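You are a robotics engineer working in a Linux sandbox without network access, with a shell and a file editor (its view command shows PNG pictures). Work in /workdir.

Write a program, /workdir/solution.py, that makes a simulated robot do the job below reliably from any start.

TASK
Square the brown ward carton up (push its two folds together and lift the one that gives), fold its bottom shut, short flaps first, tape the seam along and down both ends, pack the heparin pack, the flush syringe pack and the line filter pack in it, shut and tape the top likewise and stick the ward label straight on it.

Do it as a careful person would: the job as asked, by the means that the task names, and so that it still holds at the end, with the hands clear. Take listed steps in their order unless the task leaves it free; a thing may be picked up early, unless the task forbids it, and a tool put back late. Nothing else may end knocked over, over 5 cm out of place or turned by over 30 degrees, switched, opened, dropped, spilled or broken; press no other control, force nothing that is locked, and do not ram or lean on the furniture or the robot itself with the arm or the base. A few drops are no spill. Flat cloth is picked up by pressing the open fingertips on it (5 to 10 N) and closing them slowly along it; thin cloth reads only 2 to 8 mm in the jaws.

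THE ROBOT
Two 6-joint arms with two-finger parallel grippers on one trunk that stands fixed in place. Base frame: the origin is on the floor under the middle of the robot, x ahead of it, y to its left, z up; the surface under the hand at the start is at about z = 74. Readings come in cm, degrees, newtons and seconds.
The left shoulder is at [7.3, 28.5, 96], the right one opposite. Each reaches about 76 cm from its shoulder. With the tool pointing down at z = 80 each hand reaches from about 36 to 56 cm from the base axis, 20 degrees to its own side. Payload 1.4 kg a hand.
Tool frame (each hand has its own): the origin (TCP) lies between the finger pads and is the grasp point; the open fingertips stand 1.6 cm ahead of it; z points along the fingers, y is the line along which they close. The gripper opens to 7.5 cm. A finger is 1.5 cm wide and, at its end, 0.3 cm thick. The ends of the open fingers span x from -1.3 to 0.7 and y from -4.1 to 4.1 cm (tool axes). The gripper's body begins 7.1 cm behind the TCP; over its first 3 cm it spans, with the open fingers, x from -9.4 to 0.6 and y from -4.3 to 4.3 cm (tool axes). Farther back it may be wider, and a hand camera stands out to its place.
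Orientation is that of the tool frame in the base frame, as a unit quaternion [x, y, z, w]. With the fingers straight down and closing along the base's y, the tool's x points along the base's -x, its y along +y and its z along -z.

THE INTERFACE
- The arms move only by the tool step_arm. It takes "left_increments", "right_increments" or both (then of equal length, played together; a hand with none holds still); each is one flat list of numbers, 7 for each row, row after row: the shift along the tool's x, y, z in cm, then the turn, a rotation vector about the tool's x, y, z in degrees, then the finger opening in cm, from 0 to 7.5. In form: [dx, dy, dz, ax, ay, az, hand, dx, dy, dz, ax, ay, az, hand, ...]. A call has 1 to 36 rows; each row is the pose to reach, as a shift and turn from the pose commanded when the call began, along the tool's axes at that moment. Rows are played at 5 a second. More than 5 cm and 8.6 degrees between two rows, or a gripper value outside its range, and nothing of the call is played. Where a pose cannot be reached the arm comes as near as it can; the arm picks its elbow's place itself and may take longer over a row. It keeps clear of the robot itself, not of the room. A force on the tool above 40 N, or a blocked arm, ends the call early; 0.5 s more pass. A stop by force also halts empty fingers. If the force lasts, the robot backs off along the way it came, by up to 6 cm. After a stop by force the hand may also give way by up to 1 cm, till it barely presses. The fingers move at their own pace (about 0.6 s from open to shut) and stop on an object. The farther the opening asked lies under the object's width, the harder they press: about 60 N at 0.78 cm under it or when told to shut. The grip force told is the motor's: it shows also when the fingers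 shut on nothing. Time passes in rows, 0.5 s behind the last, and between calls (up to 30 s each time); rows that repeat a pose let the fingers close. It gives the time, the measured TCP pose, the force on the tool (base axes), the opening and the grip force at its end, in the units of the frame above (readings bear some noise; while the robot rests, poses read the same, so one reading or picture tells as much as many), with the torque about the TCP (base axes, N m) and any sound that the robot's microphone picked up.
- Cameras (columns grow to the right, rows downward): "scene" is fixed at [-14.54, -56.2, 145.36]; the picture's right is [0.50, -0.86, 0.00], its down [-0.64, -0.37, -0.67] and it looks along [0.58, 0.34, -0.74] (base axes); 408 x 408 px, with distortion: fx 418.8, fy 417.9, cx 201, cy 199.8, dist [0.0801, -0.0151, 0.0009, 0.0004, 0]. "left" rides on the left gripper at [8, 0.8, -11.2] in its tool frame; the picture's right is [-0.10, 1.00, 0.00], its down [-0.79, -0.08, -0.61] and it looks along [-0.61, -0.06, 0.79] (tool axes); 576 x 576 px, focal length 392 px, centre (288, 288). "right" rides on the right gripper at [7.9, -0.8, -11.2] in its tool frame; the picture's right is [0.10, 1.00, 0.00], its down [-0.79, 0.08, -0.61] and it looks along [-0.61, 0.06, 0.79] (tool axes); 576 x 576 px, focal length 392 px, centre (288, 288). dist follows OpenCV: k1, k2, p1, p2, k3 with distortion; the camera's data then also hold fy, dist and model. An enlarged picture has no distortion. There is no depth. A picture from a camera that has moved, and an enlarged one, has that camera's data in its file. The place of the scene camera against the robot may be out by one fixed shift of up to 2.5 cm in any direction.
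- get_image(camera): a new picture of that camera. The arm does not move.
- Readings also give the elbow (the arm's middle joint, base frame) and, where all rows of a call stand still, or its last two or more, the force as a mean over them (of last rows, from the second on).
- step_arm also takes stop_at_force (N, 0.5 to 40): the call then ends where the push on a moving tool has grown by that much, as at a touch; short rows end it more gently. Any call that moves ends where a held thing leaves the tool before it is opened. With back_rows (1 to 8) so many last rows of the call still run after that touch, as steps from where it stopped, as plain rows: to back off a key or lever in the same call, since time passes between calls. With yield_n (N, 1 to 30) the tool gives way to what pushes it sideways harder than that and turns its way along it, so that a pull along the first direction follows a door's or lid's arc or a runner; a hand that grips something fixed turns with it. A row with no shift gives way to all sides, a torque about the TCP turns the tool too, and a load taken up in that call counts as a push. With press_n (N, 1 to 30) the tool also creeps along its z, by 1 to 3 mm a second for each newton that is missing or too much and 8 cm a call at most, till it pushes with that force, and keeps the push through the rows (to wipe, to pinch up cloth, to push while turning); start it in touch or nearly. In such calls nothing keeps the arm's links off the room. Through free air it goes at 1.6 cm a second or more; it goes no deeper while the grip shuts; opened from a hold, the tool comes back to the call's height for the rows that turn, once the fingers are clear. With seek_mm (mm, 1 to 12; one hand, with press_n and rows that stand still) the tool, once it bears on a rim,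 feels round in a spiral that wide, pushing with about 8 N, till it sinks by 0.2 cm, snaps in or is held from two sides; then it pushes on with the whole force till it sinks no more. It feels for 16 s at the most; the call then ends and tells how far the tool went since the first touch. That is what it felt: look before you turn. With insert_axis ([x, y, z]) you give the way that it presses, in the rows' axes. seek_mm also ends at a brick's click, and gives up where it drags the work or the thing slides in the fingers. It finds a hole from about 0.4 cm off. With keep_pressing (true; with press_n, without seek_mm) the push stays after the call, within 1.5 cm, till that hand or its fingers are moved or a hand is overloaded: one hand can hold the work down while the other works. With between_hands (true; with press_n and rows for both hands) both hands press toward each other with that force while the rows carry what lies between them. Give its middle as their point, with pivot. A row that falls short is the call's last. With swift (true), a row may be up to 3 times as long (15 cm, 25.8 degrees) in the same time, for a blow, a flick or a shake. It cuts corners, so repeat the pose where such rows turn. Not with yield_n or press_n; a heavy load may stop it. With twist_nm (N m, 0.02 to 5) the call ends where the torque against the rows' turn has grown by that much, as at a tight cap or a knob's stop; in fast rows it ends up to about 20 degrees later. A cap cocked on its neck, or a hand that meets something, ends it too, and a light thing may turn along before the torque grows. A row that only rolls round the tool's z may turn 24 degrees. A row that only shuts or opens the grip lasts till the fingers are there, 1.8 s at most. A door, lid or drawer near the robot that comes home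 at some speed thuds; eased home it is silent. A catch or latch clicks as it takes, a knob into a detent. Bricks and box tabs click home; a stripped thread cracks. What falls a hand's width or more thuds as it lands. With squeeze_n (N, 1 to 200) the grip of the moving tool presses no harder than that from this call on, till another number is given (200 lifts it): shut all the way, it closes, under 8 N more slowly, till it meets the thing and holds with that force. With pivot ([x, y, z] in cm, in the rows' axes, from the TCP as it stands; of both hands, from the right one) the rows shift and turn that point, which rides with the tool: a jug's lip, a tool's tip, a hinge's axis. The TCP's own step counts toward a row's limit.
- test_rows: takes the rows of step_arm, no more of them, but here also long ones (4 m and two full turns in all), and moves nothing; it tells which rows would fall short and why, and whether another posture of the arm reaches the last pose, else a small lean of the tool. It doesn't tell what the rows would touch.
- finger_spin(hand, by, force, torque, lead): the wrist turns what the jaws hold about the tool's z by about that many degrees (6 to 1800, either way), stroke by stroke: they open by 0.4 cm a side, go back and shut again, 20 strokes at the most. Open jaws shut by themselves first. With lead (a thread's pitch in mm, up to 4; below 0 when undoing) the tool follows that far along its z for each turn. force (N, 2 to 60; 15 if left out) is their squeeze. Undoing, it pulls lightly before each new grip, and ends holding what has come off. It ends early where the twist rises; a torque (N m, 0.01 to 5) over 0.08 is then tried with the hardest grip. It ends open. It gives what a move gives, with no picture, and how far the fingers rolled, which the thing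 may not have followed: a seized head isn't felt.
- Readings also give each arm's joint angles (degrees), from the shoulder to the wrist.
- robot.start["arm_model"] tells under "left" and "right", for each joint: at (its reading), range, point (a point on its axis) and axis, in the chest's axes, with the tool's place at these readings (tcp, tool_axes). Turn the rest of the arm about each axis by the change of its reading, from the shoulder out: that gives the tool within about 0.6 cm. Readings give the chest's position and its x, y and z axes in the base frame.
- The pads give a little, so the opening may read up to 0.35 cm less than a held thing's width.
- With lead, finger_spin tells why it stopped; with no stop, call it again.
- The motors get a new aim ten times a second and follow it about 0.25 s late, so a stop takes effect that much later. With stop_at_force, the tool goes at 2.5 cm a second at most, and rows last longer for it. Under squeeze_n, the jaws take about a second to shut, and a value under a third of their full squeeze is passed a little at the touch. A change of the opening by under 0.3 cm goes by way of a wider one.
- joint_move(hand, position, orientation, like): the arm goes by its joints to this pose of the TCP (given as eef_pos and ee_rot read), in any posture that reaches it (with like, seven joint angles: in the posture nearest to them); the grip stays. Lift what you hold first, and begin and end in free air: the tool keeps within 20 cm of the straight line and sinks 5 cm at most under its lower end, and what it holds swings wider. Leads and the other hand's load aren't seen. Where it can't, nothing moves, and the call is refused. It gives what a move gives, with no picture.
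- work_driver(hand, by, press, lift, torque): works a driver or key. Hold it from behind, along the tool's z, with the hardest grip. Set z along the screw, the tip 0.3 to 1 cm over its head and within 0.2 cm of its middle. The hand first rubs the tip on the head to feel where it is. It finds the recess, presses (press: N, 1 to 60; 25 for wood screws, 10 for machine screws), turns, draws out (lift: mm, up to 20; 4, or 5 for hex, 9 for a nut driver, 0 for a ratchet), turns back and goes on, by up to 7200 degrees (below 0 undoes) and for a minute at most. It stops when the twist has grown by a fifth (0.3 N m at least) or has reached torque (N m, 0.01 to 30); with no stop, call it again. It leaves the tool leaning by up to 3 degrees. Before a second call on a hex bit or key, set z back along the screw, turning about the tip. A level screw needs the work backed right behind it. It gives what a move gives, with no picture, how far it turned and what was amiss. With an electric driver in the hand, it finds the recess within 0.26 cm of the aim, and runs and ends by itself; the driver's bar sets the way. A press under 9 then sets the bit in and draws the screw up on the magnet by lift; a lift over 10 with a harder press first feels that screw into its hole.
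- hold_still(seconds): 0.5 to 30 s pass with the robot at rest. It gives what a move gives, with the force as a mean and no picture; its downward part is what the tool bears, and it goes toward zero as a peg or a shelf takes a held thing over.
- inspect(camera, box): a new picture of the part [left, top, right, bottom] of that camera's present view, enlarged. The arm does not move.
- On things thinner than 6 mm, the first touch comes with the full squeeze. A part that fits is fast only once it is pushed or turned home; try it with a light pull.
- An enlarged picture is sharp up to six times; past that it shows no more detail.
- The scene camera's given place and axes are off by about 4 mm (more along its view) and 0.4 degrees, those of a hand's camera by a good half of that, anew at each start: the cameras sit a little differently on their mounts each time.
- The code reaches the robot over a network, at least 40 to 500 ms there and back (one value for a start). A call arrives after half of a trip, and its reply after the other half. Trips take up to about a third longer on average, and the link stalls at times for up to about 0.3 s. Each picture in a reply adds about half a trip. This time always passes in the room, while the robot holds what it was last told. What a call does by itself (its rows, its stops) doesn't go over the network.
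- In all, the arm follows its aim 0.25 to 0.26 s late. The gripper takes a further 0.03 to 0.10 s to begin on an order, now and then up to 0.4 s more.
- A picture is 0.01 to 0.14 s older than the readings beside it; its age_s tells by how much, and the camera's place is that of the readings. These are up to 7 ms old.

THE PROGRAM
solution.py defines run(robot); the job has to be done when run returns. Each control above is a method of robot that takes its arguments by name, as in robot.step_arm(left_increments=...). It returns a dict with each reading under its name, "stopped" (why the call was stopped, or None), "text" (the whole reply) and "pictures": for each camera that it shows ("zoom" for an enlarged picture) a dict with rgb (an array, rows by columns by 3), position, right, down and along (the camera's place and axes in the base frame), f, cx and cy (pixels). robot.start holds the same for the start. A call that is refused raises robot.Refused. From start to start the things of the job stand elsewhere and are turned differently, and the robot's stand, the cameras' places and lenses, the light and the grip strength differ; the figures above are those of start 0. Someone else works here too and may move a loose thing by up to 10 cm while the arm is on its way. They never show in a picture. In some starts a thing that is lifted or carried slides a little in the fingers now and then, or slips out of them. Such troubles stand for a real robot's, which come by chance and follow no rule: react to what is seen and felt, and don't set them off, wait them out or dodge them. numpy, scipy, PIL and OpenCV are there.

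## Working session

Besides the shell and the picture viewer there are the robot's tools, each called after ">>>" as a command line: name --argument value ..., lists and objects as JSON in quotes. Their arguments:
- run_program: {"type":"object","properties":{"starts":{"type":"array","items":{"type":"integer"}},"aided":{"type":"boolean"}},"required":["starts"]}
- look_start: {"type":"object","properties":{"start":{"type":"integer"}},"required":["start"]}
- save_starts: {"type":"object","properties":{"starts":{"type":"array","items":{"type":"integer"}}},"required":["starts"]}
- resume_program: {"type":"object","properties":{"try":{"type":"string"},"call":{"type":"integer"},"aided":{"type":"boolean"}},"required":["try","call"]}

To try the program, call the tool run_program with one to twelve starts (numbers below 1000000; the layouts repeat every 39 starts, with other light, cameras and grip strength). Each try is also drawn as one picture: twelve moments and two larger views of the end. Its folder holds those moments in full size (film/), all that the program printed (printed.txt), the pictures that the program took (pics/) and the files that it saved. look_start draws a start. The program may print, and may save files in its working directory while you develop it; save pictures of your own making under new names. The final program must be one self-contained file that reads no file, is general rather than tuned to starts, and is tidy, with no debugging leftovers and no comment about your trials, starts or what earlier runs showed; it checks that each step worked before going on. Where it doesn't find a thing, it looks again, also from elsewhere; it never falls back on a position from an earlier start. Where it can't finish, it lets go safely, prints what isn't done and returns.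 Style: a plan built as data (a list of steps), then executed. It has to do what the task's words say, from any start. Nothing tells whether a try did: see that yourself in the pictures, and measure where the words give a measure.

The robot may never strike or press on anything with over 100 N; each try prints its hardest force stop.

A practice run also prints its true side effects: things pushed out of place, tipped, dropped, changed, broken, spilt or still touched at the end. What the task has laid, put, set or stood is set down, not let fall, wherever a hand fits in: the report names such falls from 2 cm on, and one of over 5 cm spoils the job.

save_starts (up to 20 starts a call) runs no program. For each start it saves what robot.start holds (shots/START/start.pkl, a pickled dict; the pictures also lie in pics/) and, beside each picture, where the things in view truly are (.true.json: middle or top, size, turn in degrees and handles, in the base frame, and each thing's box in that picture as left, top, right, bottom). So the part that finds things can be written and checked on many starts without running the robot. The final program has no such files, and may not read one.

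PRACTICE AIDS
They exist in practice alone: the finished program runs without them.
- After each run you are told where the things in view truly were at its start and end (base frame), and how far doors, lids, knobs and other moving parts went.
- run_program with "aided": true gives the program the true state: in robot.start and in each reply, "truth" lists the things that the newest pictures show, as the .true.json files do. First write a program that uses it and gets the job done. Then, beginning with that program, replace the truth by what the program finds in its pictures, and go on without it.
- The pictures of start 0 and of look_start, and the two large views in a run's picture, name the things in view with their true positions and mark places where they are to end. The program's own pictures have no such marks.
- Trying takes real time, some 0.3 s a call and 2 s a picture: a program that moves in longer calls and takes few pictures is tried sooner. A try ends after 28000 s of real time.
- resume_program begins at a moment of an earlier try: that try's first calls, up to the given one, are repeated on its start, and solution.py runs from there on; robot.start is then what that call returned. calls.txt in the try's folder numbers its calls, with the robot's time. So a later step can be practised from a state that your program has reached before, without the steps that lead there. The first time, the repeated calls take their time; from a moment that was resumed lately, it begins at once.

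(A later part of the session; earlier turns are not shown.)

```bash
cd /workdir && cat src/e_things.py src/f_scene.py
```

```text
# ---------------------------------------------------------------- the things of the job, as (colour, box) parts about a foot on the table

PACKS = {'heparin pack': ('blue', (10, 5.2, 4.2)), 'flush syringe pack': ('green', (13, 4.6, 3.6)), 'line filter pack': ('red', (7.5, 5, 4))}
HUB = np.array([3.8, 0.8, 5.4])
SHAPES = {
    'flat carton': [('card', Box(Pose([0, 0, 0.2]), (36.7, 25.3, 0.3))),
                    ('card', Box(Pose([-7.45, 0, 1.1]), (21.8, 25.3, 0.3))),
                    ('card', Box(Pose([10.95, 0, 0.85], turn(Y * 2)), (14.8, 25.3, 0.3)))],
    'tape gun': [('red', Box(Pose([-9.5, -1.75, 2.9]), (11.6, 2.2, 3.0))),
                 ('dark', Drum(Pose([14.15, -5, 2.9]), (2.4, 2.4, 5.2))),
                 ('tape', Box(level(11.0, -1.5, 2.9, -58), (6.6, 0.1, 4.8))),
                 ('tape', Drum(Pose(HUB - Z * 2.5), (10.5, 10.5, 4.8))),
                 ('red', Drum(Pose(HUB), (7, 7, 0.1)))],
    'ward label': [('dark', Box(Pose([0, 2.6, 3.7]), (11.6, 11.2, 7.4))),
                   ('white', Box(Pose([0, 0, 7.5]), (7.6, 11.4, 0.05)))],
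    **{name: [('pack', Box(Pose(Z * size[2] / 2), size))] for name, (_, size) in PACKS.items()}}
BALLS = {name: np.vstack([box.balls() for _, box in parts]) for name, parts in SHAPES.items()}
MARKS = {'flat carton': ('card', 0.8), 'tape gun': ('red', HUB[2]), 'ward label': ('dark', 5),
         **{name: (colour, size[2] - 0.7) for name, (colour, size) in PACKS.items()}}


def foot(place):
    return level(place[0], place[1], TABLE, place[2])


def parts_of(name, place):
    """The parts of a thing that has this pose, or lies at this (x, y, yaw)."""
    frame = place if isinstance(place, Pose) else foot(place)
    return [(colour, type(box)(frame @ box.pose, box.size)) for colour, box in SHAPES[name]]


class Cover:
    """Scores how well parts cover the pixels of their colours."""

    def __init__(self, views, colours, scale=4, screens=()):
        self.views, self.colours, self.scale = views, list(colours), scale
        self.evidence = [[view.evidence(colour, scale, screens) for colour in self.colours] for view in views]

    def sums(self, parts):
        """The evidence under the parts, and how many pixels that can be seen they cover."""
        total = area = 0
        corners = [box.corners() for _, box in parts]
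        for view, evidence in zip(self.views, self.evidence):
            canvas = view.paint(corners, self.scale, [1 + self.colours.index(colour) for colour, _ in parts])
            left, top, width, height = cv2.boundingRect(canvas)
            window = np.s_[top:top + height, left:left + width]
            for k, layer in enumerate(evidence):
                under = layer[window][canvas[window] == k + 1]
                total, area = total + under.sum(), area + np.abs(under).sum()
        return total, area


def blobs(views, colour, height):
    """The middles and areas (cm2) of the patches of a colour, taken to lie at this height over the table."""
    found = []
    for view in views:
        mask = cv2.morphologyEx(np.uint8(view.colour[colour] * view.open > 0.5), cv2.MORPH_OPEN, np.ones((2, 2)))
        _, _, stats, middles = cv2.connectedComponentsWithStats(mask)
        for pixels, middle in zip(stats[1:, 4], middles[1:]):
            if pixels > 12:
                here, right, down = view.ground([middle, middle + [1, 0], middle + [0, 1]], TABLE + height)
                if np.linalg.norm(here - view.eye.p) < 80:
                    found.append((here, pixels * abs(cross(right - here, down - here)[2])))
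    return sorted(found, key=lambda blob: -blob[1])


def search(views, name, allowed, guess=None, screens=()):
    """The place (x, y, yaw) at which a thing explains the pictures best, and the share of its pixels that agree."""
    colour, height = MARKS[name]
    least = {'card': 60, 'dark': 15}.get(colour, 12 if name == 'tape gun' else 0.4)
    seeds = []
    for spot, area in blobs(views, colour, height):
        if area > least and allowed(spot) and all(np.linalg.norm(spot - seed) > 3 for seed in seeds):
            seeds.append(spot)
    anchor = HUB[:2] if name == 'tape gun' else np.zeros(2)
    cover = Cover(views, {colour for colour, _ in SHAPES[name]}, 2 if name in PACKS else 4, screens)

    def placed(values):
        return np.r_[values[:2] - turn(Z * values[2])[:2, :2] @ anchor, values[2]]

    def score(values):
        return cover.sums(parts_of(name, placed(values)))[0]

    period = 360 if name in ('tape gun', 'ward label') else 180
    starts = [(*seed[:2], yaw) for seed in seeds[:7] for yaw in range(0, period, 30)]
    tries = sorted((climb(score, start, (2.5, 2.5, 15), 1) for start in starts), key=lambda pair: -pair[0])[:6]
    starts = [values for _, values in tries] + ([] if guess is None else [np.r_[level(*guess[:2], 0, guess[2]).at(*anchor, 0)[:2], guess[2]]])
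    best = None
    for total, values in (climb(score, start, (1.2, 1.2, 8), 3) for start in starts):
        parts = parts_of(name, placed(values))
        share = 0.5 + 0.5 * total / max(1, cover.sums(parts)[1])
        if name in PACKS:
            bands = [(view.colour[colour] * view.paint([parts[0][1].corners()])).sum() for view in views]
            total *= min(1, sum(bands) / (0.04 * max(total, 1) * 4))
        askew = name == 'flat carton' and guess is not None and abs(wrap(values[2] - guess[2], 180)) > 50
        if total > 30 and allowed(values) and not askew and (best is None or total * share ** 4 > best[0]):
            best = total * share ** 4, placed(values), share
    return best and best[1:]


# ---------------------------------------------------------------- the table and what stands on it for good

CELL = 0.5
GRID = np.stack(np.meshgrid(np.arange(-30, 110, CELL), np.arange(-100, 70, CELL), [TABLE], indexing='ij'), axis=-1)[:, :, 0]


def floor_plan(views):
    """For each cell of the table's plane: whether any view shows bare table there, and whether any shows white."""
    bare, white = np.zeros((2, *GRID.shape[:2]), np.float32)
    for view in views:
        pixels = view.project(GRID)
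        near = (view.eye.local(GRID)[..., 2] > 5) & (np.linalg.norm(GRID - view.camera.p, axis=2) < 80)
        for plan, colour in ((bare, 'table'), (white, 'white')):
            np.maximum(plan, sample(view.colour[colour] * view.open, pixels) * near, out=plan)
    bare = cv2.morphologyEx(np.uint8(bare > 0.6), cv2.MORPH_OPEN, np.ones((5, 5)))
    _, patches, stats, _ = cv2.connectedComponentsWithStats(bare)
    bare = (stats[patches, 4] * CELL ** 2 > 80) & (patches > 0)
    return bare, (white > 0.5) & ~bare


class Desk:
    """The table's frame (x away from the robot, y to the left), its edges, the walls behind and to the left, and the leaflet."""

    def __init__(self, views, carton):
        bare, white = floor_plan(views)
        cells = GRID[bare]
        rim = GRID[bare & (cv2.dilate(np.uint8(white), np.ones((5, 5))) > 0)]

        def straight(yaw):
            return sum((rim @ axis > np.percentile(cells @ axis, 99.8) - 1.5).sum() for axis in (heading(yaw), heading(yaw + 90)))

        self.yaw = max(np.arange(-50, 51) + bearing(carton), key=straight)
        self.frame = level(0, 0, TABLE, self.yaw)
        (self.front, _, _), (self.back, self.left, _) = np.percentile(self.frame.local(cells), (0.1, 99.9), axis=0)
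        self.boxes = {'left wall': Box(self.frame @ Pose([0, self.left + 21, 50]), (400, 40, 100)),
                      'back wall': Box(self.frame @ Pose([self.back + 21, 0, 50]), (40, 400, 100)),
                      'leaflet': self.leaflet(np.float32(white) - bare, self.frame.local([*carton[:2], 0]))}

    def margin(self, points):
        """How far the points lie inside the table's edges."""
        x, y, _ = np.moveaxis(self.frame.local(points), -1, 0)
        return np.min([x - self.front, self.back - x, self.left - y], axis=0)

    def leaflet(self, whiteness, carton):
        """It stands like a tent behind the carton: a straight white foot with bare table before it and beside it."""
        spots = np.stack(np.meshgrid(*[np.arange(-26, 26.1, CELL)] * 2, [0], indexing='ij'), axis=-1)[:, :, 0]
        depth, side, _ = np.moveaxis(self.frame.local(GRID), 2, 0)
        possible = (depth < self.back - 8) & (depth > carton[0] + 10) & (abs(side - carton[1]) < 28)
        yaws, scores = np.arange(-24, 25, 3) + self.yaw, []
        for yaw in yaws:
            x, y, _ = np.moveaxis(spots @ turn(Z * yaw), 2, 0)
            kernel = np.where(abs(y) < 21, np.sign(x) * (abs(x) < 3), -1.0 * ((x > 0) & (x < 5) & (abs(y) < 25)))
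            scores.append(cv2.filter2D(whiteness, -1, kernel / np.abs(kernel).sum()) * possible)
        k, i, j = np.unravel_index(np.argmax(scores), np.shape(scores))
        return Box(level(*GRID[i, j], yaws[k]) @ Pose(ZERO, turn(Y * 20)) @ Pose([8, 0, 10]), (16, 43, 37))


# ---------------------------------------------------------------- the carton once it stands

WALLS = {'near': (0, 11, 15, 0), 'inner': (90, 7.5, 22, 0.4), 'far': (180, 11, 15, 0), 'outer': (270, 7.5, 22, 0.4)}
FLAP, CARD = 7.5, 0.35
ON_FLAPS, ON_BOTTOM = 17.8, 10.8


class Carton:
    """Its frame lies on the upper rim, with x toward the end near the left arm and y toward the robot.

    The values are x, y, yaw, how far it is out of square, and how far the four upper flaps are folded in."""

    def __init__(self, values, height):
        self.values, self.height = np.array(values, float), height
        self.frame = level(values[0], values[1], TABLE + height, values[2])
        self.folds = dict(zip(WALLS, self.values[4:]))

    def folded(self, **folds):
        return Carton([*self.values[:4], *{**self.folds, **folds}.values()], self.height)

    def hinge(self, wall):
        """A frame on the wall's upper hinge, with x outward."""
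        yaw, distance, _, rise = WALLS[wall]
        to_middle, outward = (self.values[3], 0) if rise else (0, self.values[3])
        return self.frame @ level(*heading(yaw + to_middle)[:2] * distance, rise, yaw + outward)

    def flap(self, wall, fold=None):
        """The same frame turned with the flap, which runs along z."""
        return self.hinge(wall) @ Pose(ZERO, turn(Y * -(self.folds[wall] if fold is None else fold)))

    def pinching(self, wall, fold, pitch):
        """The left hand on the near end of a long flap."""
        side = 1 if wall == 'inner' else -1
        return self.flap(wall, fold) @ Pose([0, -9.3 * side, 5.8], turn(Z * -90 * side) @ pointing(180, pitch))

    def boxes(self):
        boxes = {}
        for wall, (_, _, width, rise) in WALLS.items():
            tall = self.height + rise
            boxes['carton %s wall' % wall] = Box(self.hinge(wall) @ Pose(Z * -tall / 2), (CARD, width + 0.2, tall))
            boxes['carton %s flap' % wall] = Box(self.flap(wall) @ Pose(Z * (FLAP / 2 - 0.1)), (CARD, width - 0.6, FLAP))
        return boxes

    def parts(self):
        return [('card', box) for box in self.boxes().values()]


# ---------------------------------------------------------------- keeping track of things

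POSTS = [('right', -68, 19, 98, 98, 0), ('left', -32, 34, 106, 70, 0), ('right', -25, 21, 100, 92, 25), ('right', 15, 26, 104, 78, -25),
         ('right', 12, 32, 110, 62, 0), ('right', -55, 24, 103, 80, 0), ('left', -52, 34, 107, 70, 20), ('left', -60, 26, 102, 86, -20)]
MORE_POSTS = [('left', 0, 22, 99, 94, 0), ('left', -15, 27, 104, 76, 0), ('left', 5, 27, 104, 76, 0), ('left', -30, 26, 100, 92, 0),
              ('left', 25, 27, 104, 76, 0), ('left', -40, 42, 106, 62, 0), ('right', -90, 22, 100, 90, 0), ('right', -40, 30, 104, 76, 0),
              ('right', 0, 40, 104, 66, 0)]


class Scene(Eyes):
    def __init__(self, robot):
        super().__init__(robot)
        self.places, self.desk, self.carton = {}, None, None

    def put(self, name, place):
        """Notes where a thing lies on the table; None, if it no longer does."""
        self.places.pop(name, None)
        self.things = {key: box for key, box in self.things.items() if not key.startswith(name)}
        if place is not None:
            self.places[name] = np.array(place, float)
            self.things.update({'%s %d' % (name, k): box for k, (_, box) in enumerate(parts_of(name, place))})

    def stand(self, carton):
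        self.carton = carton
        self.things = {key: box for key, box in self.things.items() if not key.startswith('carton')}
        if carton:
            self.things.update(carton.boxes())

    def screens(self):
        return list(self.carton.boxes().values()) if self.carton else []

    def spot(self, views, name):
        """Looks for a thing in the pictures, on this job's part of the table."""
        def allowed(point):
            point = [point[0], point[1], TABLE]
            near = name not in self.places or np.hypot(*(self.places[name][:2] - point[:2])) < 26
            return near and self.desk.margin(point) > -2 and (name not in PACKS or self.desk.frame.local(point)[1] > self.desk.border + 15)

        if name in PACKS:
            others = [parts_of(other, place)[0][1] for other, place in self.places.items() if other in PACKS and other != name]
            views = [view.without(others) for view in views]
        found = search(views, name, allowed, self.places.get(name), self.screens())
        if not found or found[1] < (0.8 if name in PACKS else 0.68):
            return None
        period = 360 if name in ('tape gun', 'ward label') else 180
        usual = self.places[name][2] if name in self.places else self.desk.yaw + 90
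        return np.r_[found[0][:2], usual + wrap(found[0][2] - usual, period)]

    def refine(self, views, fresh):
        """Fits all things to the pictures, starting from these fresh places. False, if the pictures do not bear those out."""
        guess = {**self.places, **fresh}

        def model(values):
            return [part for name, place in zip(guess, values.reshape(-1, 3)) for part in parts_of(name, place)]

        spread = [(3, 3, 10) if name in fresh else (1, 1, 3) for name in guess]
        fit = Fit(views, model, np.ravel(list(guess.values())), np.ravel(spread), self.calibration, screens=self.screens())
        places, doubts = (dict(zip(guess, numbers.reshape(-1, 3))) for numbers in (fit.values, fit.doubt))
        for name in fresh:
            others = [box for other in places if other != name for _, box in parts_of(other, places[other]) if type(box) is Box]
            count, share = agreement(views, parts_of(name, places[name]), self.screens() + others)
            if count < 12 or share < 0.45 or doubts[name][2] > 5:
                return False
        self.learn(fit)
        for name, place in places.items():
            self.put(name, place)
        return True

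    def survey(self):
        self.things, views = {'what may stand on the table': Box(Pose([50, 0, 80]), (200, 200, 12))}, []
        for hand, *numbers in POSTS:
            self.travel(hand, post(hand, *numbers), 0)
            views += self.look(hand)
        more = list(MORE_POSTS)
        while not self.map_table(views):
            free = [(hand, *numbers) for hand, *numbers in more if self.gauge(hand)([post(hand, *numbers)])[0] > 1]
            if not free:
                raise Trouble('could not find: ' + ', '.join(name for name in SHAPES if name not in self.places))
            for hand, *numbers in free[:2]:
                more.remove((hand, *numbers))
                self.travel(hand, post(hand, *numbers))
                views += self.look(hand)

    def map_table(self, views):
        """Finds the table and all the things in the pictures; True, if none is missing."""
        found = search(views, 'flat carton', lambda point: True)
        if not found:
            return False
        fit = Fit(views, lambda place: parts_of('flat carton', place), found[0], (5, 5, 10), self.calibration, (40, 28, 18, 10, 6, 4, 3))
        self.desk, self.places = Desk(views, fit.values), {}
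        self.things.update(self.desk.boxes)
        views = [view.without(self.desk.boxes.values()) for view in views]
        self.places['flat carton'] = np.r_[fit.values[:2], self.desk.yaw + 90 + wrap(fit.values[2] - self.desk.yaw - 90, 180)]
        for name in ['tape gun', 'ward label', *PACKS, *PACKS]:
            self.places.pop(name, None)
            place = self.spot(views, name)
            if place is not None:
                self.places[name] = place
            elif name not in PACKS:
                return False
            if name == 'tape gun':
                self.desk.border = self.desk.frame.local(carried(foot(place), BALLS[name])[:, :3])[:, 1].min() - 7
        if len(self.places) < len(SHAPES):
            return False
        self.things = {**self.desk.boxes, 'other work': Box(self.desk.frame @ Pose([60, self.desk.border - 30, 0]), (200, 60, 18))}
        return self.refine(views, dict(self.places))

    def middle(self, name):
        return foot(self.places[name]).at(Z * MARKS[name][1])

    def locate(self, name, hand, views=()):
        """Finds a thing anew: in these pictures, else by looking for it from farther and farther off. Returns how far it has moved."""
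        before, views = self.places[name], list(views)
        for eye, distance in [(None, 0)] * bool(views) + [(hand, 34), (hand, 50), (OTHER[hand], 50), (hand, 62), (OTHER[hand], 62)]:
            if eye:
                if eye != hand:
                    self.rest(hand)
                views += self.watch(eye, self.middle(name), distance + 10 * (name == 'flat carton'))
                if eye != hand:
                    self.rest(eye)
            latest = [view.without(self.desk.boxes.values()) for view in views[-2:]]
            place = self.spot(latest, name)
            if place is not None and self.refine(latest, {name: place}):
                return max(np.hypot(*(self.places[name] - before)[:2]), abs(self.places[name][2] - before[2]) / 6)
        raise Trouble('the %s is nowhere to be seen' % name)

    def fit_carton(self, views, carton, loose):
        """Fits a standing carton to the pictures; loose is how far its flaps may be from where they are expected."""
        guess, spread = carton.values, np.array([5, 5, 15, 1 + loose] + [0.5 + loose] * 4)
        screens = [box for name in self.places for _, box in parts_of(name, self.places[name]) if type(box) is Box]
        cover = Cover(views, ['card'], screens=screens)

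        def model(values):
            return Carton(values, carton.height).parts()

        def covered(values):
            return cover.sums(model(values))[0] - 40 * (((values - guess) / spread) ** 2).sum()

        starts = guess + np.outer((0, -15, 15), np.eye(8)[2])
        _, values = max((climb(covered, start, (3, 3, 10, 0, 0, 0, 0, 0), 2) for start in starts), key=lambda pair: pair[0])
        fit = Fit(views, model, guess, spread, self.calibration, screens=screens, start=climb(covered, values, spread / 3, 2)[1])
        print('   carton', fit.values.round(1), fit.count, round(fit.match, 2), carton_miss(fit.values))  #dev
        return fit

    def find_carton(self, *others, loose=4):
        """Looks at the standing carton with both hands, and from other places if that is not enough.

        Others are further shapes that it may have, if a flap did not go as it should."""
        views = []
        for distance, pitch in ((44, 55), (36, 75), (52, 35)):
            for hand in SIDE:
                views += self.watch(hand, self.carton.frame.at(0, 0, -1), distance, pitch)
            fits = []
            for carton in (self.carton, *others):
                if not fits or fits[0][0].match < 0.9:
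                    fits.append((self.fit_carton(views[-4:], carton, loose), carton.height))
            fit, height = max(fits, key=lambda pair: pair[0].match)
            if fit.count > 50 and fit.match > 0.72 and max(fit.doubt[:3] / (1, 1, 2.5)) < 1:
                self.learn(fit)
                return self.stand(Carton(fit.values, height))
        raise Trouble('the carton is not standing where it was')
```

```bash
cd /workdir && cat src/g_slide.py src/h_square.py
```

```text
# ---------------------------------------------------------------- sliding things over the table under a fingertip

STEPS = [(i, j) for i in (-1, 0, 1) for j in (-1, 0, 1) if i or j]
SHIFTS = np.stack(np.meshgrid(*[np.arange(-33, 33.1, 1.5)] * 2, [0], indexing='ij'), axis=-1)[:, :, 0]
PRESS_SPOTS = {'flat carton': [(x, y, 1.1) for x in (-8, 0, 9) for y in (-4, 4)], 'tape gun': [HUB + heading(a) * 2.4 for a in range(0, 360, 90)],
               **{name: [Z * size[2]] for name, (_, size) in PACKS.items()}}


class Slider(Scene):
    def slide_way(self, name, accept):
        """The frames along the easiest way to a place that is accepted."""
        start = foot(self.places[name])
        balls, obstacles = carried(start, BALLS[name]), Obstacles({**self.things, **(TRUNK if name in PACKS else {})}, (name,))
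        gaps = np.array([obstacles.gaps((balls + np.insert(row, 3, 0, axis=1)[:, None]).reshape(-1, 4)).min(axis=0).reshape(len(row), -1).min(axis=1)
                         for row in SHIFTS])
        spots = start.p + SHIFTS
        reach = np.min([np.linalg.norm(spots - shoulder(hand) * [1, 1, 0] - Z * TABLE, axis=2) for hand in SIDE], axis=0)
        toll = 1 + 12 * ramp(gaps, 2.5, 0) + 200 * ramp(gaps, 0, -4) + 500 * ((self.desk.margin(spots) < 4) | (reach > 69))
        cost, home = np.full(gaps.shape, np.inf), (len(gaps) // 2,) * 2
        cost[home] = 0
        for _ in range(70):
            around = np.pad(cost, 1, constant_values=np.inf)
            cost = np.min([cost] + [np.roll(around, step, (0, 1))[1:-1, 1:-1] + toll * np.hypot(*step) for step in STEPS], axis=0)
        for cell in zip(*np.unravel_index(np.argsort(cost, axis=None), cost.shape)):
            if cost[cell] < 450 and (gaps[cell] > 1.5 or cell == home) and accept(start + SHIFTS[cell]):
                cells = [cell]
                while cells[-1] != home:
                    cells.append(min((tuple(np.clip(np.add(cells[-1], step), 0, len(cost) - 1)) for step in STEPS), key=cost.__getitem__))
                shifts = np.array([SHIFTS[cell] for cell in cells[::-1]])
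                shifts[1:-1] = (shifts[:-2] + shifts[1:-1] + shifts[2:]) / 3
                return [start + shift for shift in shifts]
        return None

    def slide_poses(self, frames, choice):
        spot, R = choice
        return [placing(frame.at(spot), frame.R @ frames[0].R.T @ R, TIP) for frame in frames]

    def slide_choice(self, name, frames, **options):
        """The hand, and its spot on the thing and its axes, that suit this way best; and the room they leave."""
        flat, results = name == 'flat carton', []
        keys = [frames[k] for k in sorted({0, len(frames) // 3, 2 * len(frames) // 3, len(frames) - 1})]
        for hand in SIDE:
            point = frames[len(frames) // 2].p
            if flat:
                ways = postures(hand, point, (-40, -20, 0, 20, 40), (55, 70)) + postures(hand, point, (0,), (90,), range(-90, 91, 30))
            else:
                ways = postures(hand, point, (-36, -18, 0, 18, 36), (24, 32, 42, 54, 66, 80, 95), (-90, -45, 0, 45, 90), 66)
            choices = [(cost - 0.04 * (frames[-1].at(spot) - frames[0].at(spot)) @ frames[0].R @ unit(spot), (spot, R))
                       for cost, R in ways for spot in PRESS_SPOTS[name]]
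            results.append((*self.best(hand, choices, lambda choice: [pose + Z * 0.5 for pose in self.slide_poses(keys, choice)], enough=1.8,
                                       opening=OPEN * flat, skip=(name, 'table'), other=arm_balls(OTHER[hand], REST[OTHER[hand]], 0), **options), hand))
        _, choice, room, _, hand = max(results, key=lambda result: result[0])
        return hand, choice, room

    def slide(self, name, frames, force):
        """Slides a thing along the frames and finds it anew. Stops short where no hand can follow."""
        hand, choice, room = self.slide_choice(name, frames)
        while room < 0.3 and len(frames) > 4:
            frames = frames[:len(frames) * 2 // 3]
            hand, choice, room = self.slide_choice(name, frames)
        if room < 0.1:
            raise Trouble('no hand gets at the ' + name)
        print('   slide', name, hand, frames[0].p[:2], frames[-1].p[:2], round(frames[-1].yaw - frames[0].yaw), 'room', round(room, 1))  #dev
        self.rest(OTHER[hand])
        back = Z * 3 - choice[1][:, 2] * 3
        self.arrive(hand, self.slide_poses(frames, choice)[0] + back, OPEN * (name == 'flat carton'))
        seen = self.command[hand]
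        if self.locate(name, hand, self.look(hand)) > 2.5:
            return
        found = foot(self.places[name])
        error = found.at(choice[0]) - frames[0].at(choice[0])
        poses = [pose + error * (1 - k / len(frames)) for k, pose in enumerate(self.slide_poses(frames, choice))]
        if self.command[hand].gap(seen)[0] > 3:
            self.travel(hand, poses[0] + back)
        self.move(hand, poses[0] + Z * 1.8, speed=2)
        self.settle(hand, tries=1)
        sink = self.touch(hand, poses[0] + Z * 0.8, -Z) - 0.8
        ahead = [ZERO] + [unit(b.p - a.p + 1e-6) for a, b in zip(poses, poses[1:])]
        self.move(hand, *[pushing(hand, pose - Z * sink, (way * 0.35 - Z) * force) for pose, way in zip(poses, ahead)], speed=1.2, spin=3, rows=2)
        self.move(hand, poses[-1] + Z * 1.5, poses[-1] + back, speed=1.5)
        self.put(name, (*frames[-1].p[:2], self.places[name][2] + wrap(frames[-1].yaw - frames[0].yaw)))
        self.locate(name, hand, self.look(hand))

    def shift_until(self, name, accept, force=7):
        """Slides a thing until its place is accepted; accept(frame, slack) is asked with more slack for a place yet to be reached."""
        for _ in range(5):
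            if accept(foot(self.places[name]), 0):
                return
            frames = self.slide_way(name, lambda frame: accept(frame, 1))
            if not frames:
                raise Trouble('there is no way to slide the ' + name)
            self.slide(name, frames, force)
        raise Trouble('the %s does not slide where it should' % name)


# ---------------------------------------------------------------- making room, and squaring the carton up

BODY = Box(Pose(Z * 2), (25, 19, 4)).balls()
FOOTPRINT = np.vstack([BODY, [(x, 9.5 * cos(a), 12.5 + 9.5 * sin(a), 3) for x in (-9, -3, 3, 9) for a in range(0, 360, 30)]])
WORK_ROOM = np.array([(-16, 0, 8, 4), (-18, 0, 15, 6), (-18, 0, 22, 6), (17, 0, 7, 4), (20, 0, 13, 6)], float)
TURN_ROOM = np.array([(-17, 0, 11, 5), (-24, 7, 14, 7), (20, 0, 13, 6)], float)
TWIST, TWIST_PITCHES = 83, range(0, 41, 5)
LOWER_TIP = np.array([-0.3, -OPEN / 2, 1.6])
HOOK = axes(heading(-98, -48), x=heading(-8))


def hooking(flat, y, z):
    """The open left hand with its lower fingertip at the short bottom flap of the flat carton."""
    return flat @ placing(np.array([7, y, z]), HOOK, LOWER_TIP)


def on_flap(bend):
    """The left hand on that flap, seen from the flap's wall: x along the wall from its crease, y toward the flap, z outward."""
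    return Pose([3.5, 5.3, 0], turn(X * bend)) @ Pose([0, 6.5, 0], axes(heading(-98), x=X))


ALOFT = placing(np.array([44, -6, 107.0]), turn(Z * 50) @ turn(X * 10), on_flap(25).p)


def rolled(angle):
    return ALOFT @ Pose(ZERO, turn(Y * angle)) @ on_flap(np.interp(angle, (0, 90), (25, 12)))


def standing(site):
    """The left hand on the flap of the carton that stands at this site."""
    return site @ Pose([11, -7.5, 12.6], np.column_stack([Y, Z, X])) @ on_flap(26)


class Squarer(Slider):
    def packs_near(self, balls, margin=1.0):
        packs = [name for name in PACKS if name in self.places]
        return [name for name in packs if Obstacles({name: self.things[name + ' 0']}).nearest(balls)[0] < margin]

    def choose_sites(self):
        """Where the carton is to stand for taping, and where for being turned over and packed: in good reach and clear of what stays."""
        fixed, gun = Obstacles(self.things, ('pack', 'flat carton', 'gun')), Obstacles({key: self.things[key] for key in self.things if 'gun' in key})
        gauge = self.gauge('left', 2, ('pack', 'flat carton', 'gun', 'arm'))

        def cost(place, body, ends, farthest):
            frame = foot(place)
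            body, ends = carried(frame, body), carried(frame, ends)
            room = min(fixed.nearest(body)[0] - 1, fixed.nearest(ends)[0], gun.nearest(body)[0] - 1, self.desk.margin(body[:, :3]).min() + 2)
            left, right = np.hypot(*(frame.at(X * 11) - shoulder('left'))[:2]), np.hypot(*(frame.p - shoulder('right'))[:2])
            return (max(0, 2 - room) * 2 + max(0, left - farthest) * 0.8 + max(0, 34 - right) * 0.8 + max(0, right - 38) * 0.6
                    + len(self.packs_near(body)) * 0.15)

        def for_taping(place):
            return cost(place, BODY, WORK_ROOM, 53.5) + np.hypot(place[0] - 41, place[1] + 24) * 0.1 + abs(place[2] - 124) * 0.15

        def for_turning(place):
            return cost(place, FOOTPRINT, TURN_ROOM, 57) + np.hypot(*(place - self.site)[:2]) * 0.1 + abs(place[2] - 108) * 0.05

        def for_twisting(place):
            carton = Carton([*place, 0, 0, 0, 0, 0], ON_BOTTOM)
            room = max(gauge([carton.pinching('outer', fold, pitch) for fold in (TWIST, 50, 0)])[0] for pitch in TWIST_PITCHES)
            return for_turning(place) + max(0, 1.5 - room) * 3

        spots = list(product(np.arange(32, 49, 1.5), np.arange(-36, -5, 1.5)))
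        self.site = min((np.r_[spot, yaw] for spot in spots for yaw in (120, 124, 128)), key=for_taping)
        self.turn_site = min(sorted((np.r_[spot, yaw] for spot in spots for yaw in (90, 96, 102, 108, 114)), key=for_turning)[:80], key=for_twisting)
        print('   sites', self.site, self.turn_site, round(for_taping(self.site), 1), round(for_turning(self.turn_site), 1), round(for_twisting(self.turn_site), 1))  #dev

    def claim(self):
        """Balls that fill what the carton needs at its sites."""
        return np.vstack([carried(foot(self.site), BODY), carried(foot(self.turn_site), FOOTPRINT)])

    def hook_keys(self, flat):
        return [hooking(flat, 14.1, 1), hooking(flat, 8.2, 3.5), hooking(flat, 15, 9)]

    def choose_bench(self, chosen):
        """Where the flat carton has to lie for the left hand to get at its flap: where it is, else as chosen before, else anew."""
        here = self.places['flat carton']
        gauge = self.gauge('left', OPEN, ('pack', 'flat carton', 'table', 'arm'))
        if gauge(self.hook_keys(foot(here)))[0] > 0.9:
            return here
        if chosen is not None and np.hypot(*(chosen - here)[:2]) > 3:
            return chosen
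        fixed, best = Obstacles(self.things, ('pack', 'flat carton')), (np.inf, None)
        for shift in sorted(product(range(-10, 19, 2), range(-20, 21, 2), range(-64, 33, 8)), key=lambda s: np.hypot(s[0], s[1]) + abs(s[2]) * 0.4):
            cost, flat = (np.hypot(*shift[:2]) + abs(shift[2]) * 0.4) * 0.1, foot(here + shift)
            if cost > best[0]:
                break
            room = min(gauge(self.hook_keys(flat), 1)[0], self.desk.margin(flat.p) - 8)
            if room > 1:
                balls = carried(flat, BALLS['flat carton'])
                room = min(room, fixed.nearest(balls)[0] + 1)
                best = min(best, (cost + max(0, 2.2 - room) * 2 + 0.5 * len(self.packs_near(balls)), tuple(here + shift)))
        if best[1] is None:
            raise Trouble('there is no place to square the carton')
        return np.array(best[1])

    def make_room(self):
        self.choose_sites()
        chosen = None
        for _ in range(7):
            chosen = self.choose_bench(chosen)
            here, bench = foot(self.places['flat carton']), foot(chosen)
            frames = [here.toward(bench, share) for share in np.linspace(0, 1, 12)]
            moving = max(here.gap(bench)) > 0.1
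            zones = [self.claim()] + [arm_balls('left', pose, OPEN) for pose in self.hook_keys(bench)]
            zones += [carried(frame, BALLS['flat carton']) for frame in frames[5::2] if moving]
            print('   bench', bench.p[:2], round(bench.yaw), moving)  #dev
            if self.clear_packs(np.vstack(zones)):
                continue
            if not moving:
                return
            self.slide('flat carton', frames, 8)
        raise Trouble('the flat carton does not slide to where it can be squared')

    def clear_packs(self, zone):
        """Slides the packs out of the zone, and to where they can be fetched once the carton stands. True, if any had to move."""
        carton = Carton([*self.turn_site, 0, 0, 0, 0, 0], ON_BOTTOM).boxes()

        def fit(name):
            def accept(frame, slack):
                return (Obstacles({name: parts_of(name, frame)[0][1]}).nearest(zone)[0] > 0.8 + 1.7 * slack
                        and self.slide_choice(name, [frame], extra=carton)[2] > 0.6 + 0.8 * slack)
            return accept

        amiss = [name for name in PACKS if not fit(name)(foot(self.places[name]), 0)]
        for name in sorted(amiss, key=lambda name: -self.desk.frame.local(self.middle(name))[1]):
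            self.shift_until(name, fit(name))
        return bool(amiss)

    def pin(self):
        """Finds the flat carton anew and pins it down with the right hand. Returns its frame and the right hand's pose."""
        for _ in range(3):
            self.rest('right')
            self.arrive('left', hooking(foot(self.places['flat carton']), 17, 8), OPEN)
            if self.locate('flat carton', 'left', self.look('left')) < 1.5:
                break
            self.make_room()
        flat = foot(self.places['flat carton'])
        self.travel('left', hooking(flat, 16, 7), OPEN)
        ways = postures('right', flat.p, range(-45, 46, 15), (50, 60, 70, 80), pitch=80) + postures('right', flat.p, (0,), (90,), range(-90, 91, 30))
        choices = [(cost + abs(x - 7) * 0.1 + abs(y + 2) * 0.1, placing(flat.at(x, y, 0.9), R, TIP)) for x in (7, 3, -1) for y in (-2, -5) for cost, R in ways]
        hands = np.vstack([arm_balls('left', pose, OPEN) for pose in self.hook_keys(flat)])
        pin = self.choose('right', choices, lambda pose: [pose + Z * 0.5, pose + Z * 4], opening=OPEN, skip=('flat carton', 'table'), other=hands, enough=1.6)
        self.arrive('right', pin + Z * 4, OPEN)
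        self.move('right', pin + Z, pushing('right', pin, -Z * 16), speed=1)
        print('   pin', flat.local(pin.at(TIP)))  #dev
        return flat, pin

    def nudge_flap(self, flat, height):
        """Presses the fingertip against the flap's edge and carries it up, so that it stays a little raised. False, if it met no edge."""
        def on_edge(bend, force):
            pose = hooking(flat, 5.3 + 7.1 * cos(bend), height + 7.1 * sin(bend))
            return pushing('left', pose, flat.R @ turn(X * bend) @ [0, -force, min(3, bend / 6)], LOWER_TIP)

        for y in (13.9, 13.2):
            self.move('left', hooking(flat, y, height), speed=0.6)
            self.settle('left', within=0.05)
        self.move('left', hooking(flat, 12.3, height), on_edge(0, 3), speed=0.4)
        tip = flat.local(self.pose('left').at(LOWER_TIP))
        truth('edge', round(height, 2), tip)  #dev
        met = tip[1] > 12
        if met:
            self.move('left', *[on_edge(bend, 5 - bend / 16) for bend in range(4, 41, 6)], speed=0.5)
            peek(self, 'nudged', flat.local(self.pose('left').at(LOWER_TIP)))  #dev
        self.move('left', hooking(flat, 15, self.command['left'].at(LOWER_TIP)[2] - TABLE + 0.5), speed=1)
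        return met

    def pinch_flap(self, flat, floor):
        """Hooks the raised flap up and shuts the fingers on it. Returns their opening."""
        self.move('left', hooking(flat, 14.2, floor + 1.3), speed=1.5)
        self.settle('left', tries=1)
        self.move('left', *[hooking(flat, 5.3 + r * cos(a), floor + 1.3 + r * sin(a)) for a, r in ((0, 6.4), (15, 5.6), (30, 4.8), (42, 3.9))], speed=0.5)
        start = self.command['left']
        self.play({'left': [(start @ Pose(Y * -3.6 * k / 8), OPEN * (1 - k / 8)) for k in range(1, 9)]}, squeeze_n=20)
        width = self.grip('left', 0)
        peek(self, 'pinched', round(width, 2))  #dev
        return width

    def take_flap(self):
        """The right hand pins the carton while the left one feels for the upper flap's edge, from above, and pinches that flap."""
        heights = list(np.arange(1.0, 0.2, -0.12))
        while heights:
            flat, pin = self.pin()
            self.move('left', hooking(flat, 14.2, 1.2), speed=2)
            self.settle('left', tries=1)
            floor = -self.touch('left', hooking(flat, 14.2, 0), -Z, LOWER_TIP)
            self.move('left', hooking(flat, 14.2, floor + 1.5))
            print('   floor', round(floor, 2))  #dev
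            while heights and not self.nudge_flap(flat, floor + heights.pop(0)):
                pass
            held = 0.1 < self.pinch_flap(flat, floor) < 0.52
            if not held:
                self.move('left', self.command['left'], self.command['left'] @ Pose(Z * -7), opening=3, speed=1.5, rows=3)
            self.move('right', pin + Z * 3, pin + Z * 7)
            if held:
                return
        raise Trouble('the flap of the flat carton could not be pinched')

    def square(self):
        flat = foot(self.places['flat carton'])
        self.rest('right')
        self.put('flat carton', None)
        under = max(0, 19 - flat.at(-18.5, 12.6, 0)[0])
        lifted = self.command['left'].turned(flat.R[:, 1] * -14, flat.at(X * -18.5)) + flat.R[:, 0] * min(12, under / cos(flat.yaw))
        self.move('left', self.command['left'].turned(flat.R[:, 1] * -14, flat.at(X * -18.5)), lifted, lifted + Z * 8, speed=1.5, spin=3)
        self.move('left', rolled(0), speed=2, spin=4)
        peek(self, 'aloft', ALOFT.at(7.5, 0, 0), ALOFT.at(-11, 0, 0))  #dev
        stop = placing(ALOFT.at(-18, 3, 0), pointing(30, 50), TIP)
        self.travel('right', stop + Z * 6, 0)
        self.move('right', stop, speed=1.5)
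        for angles in ((20, 45, 70, 90), (147, 147), (75,)):
            self.move('left', *map(rolled, angles), spin=5)
            peek(self, 'rolled', angles[-1])  #dev
        self.move('right', stop + Z * 4, post('right', -30, 28, 110, 52))
        self.rest('right')
        site = foot(self.site) @ level(0, 3, 0, -9)
        over = standing(site) + (Z * 6 + site.R[:, 0] * 4)
        self.move('left', rolled(75).toward(over, 0.5) + Z * 4, over, speed=2, spin=5)
        peek(self, 'hanging', site.at(11, 0, 12.6), site.at(-11, 0, 12.6))  #dev
        self.move('left', standing(site) + Z * 1.5, standing(site) - Z * 0.3, speed=1)
        peek(self, 'down')  #dev
        self.play({'left': [(self.command['left'], opening) for opening in (1, 1, 1.6, 1.6, 2.5, 2.5, 4, 4)]})
        self.move('left', self.command['left'] @ Pose(Z * -6))
        self.stand(Carton([*self.site, -6, -22, 0, 0, 0], ON_FLAPS))
        self.find_carton()
```

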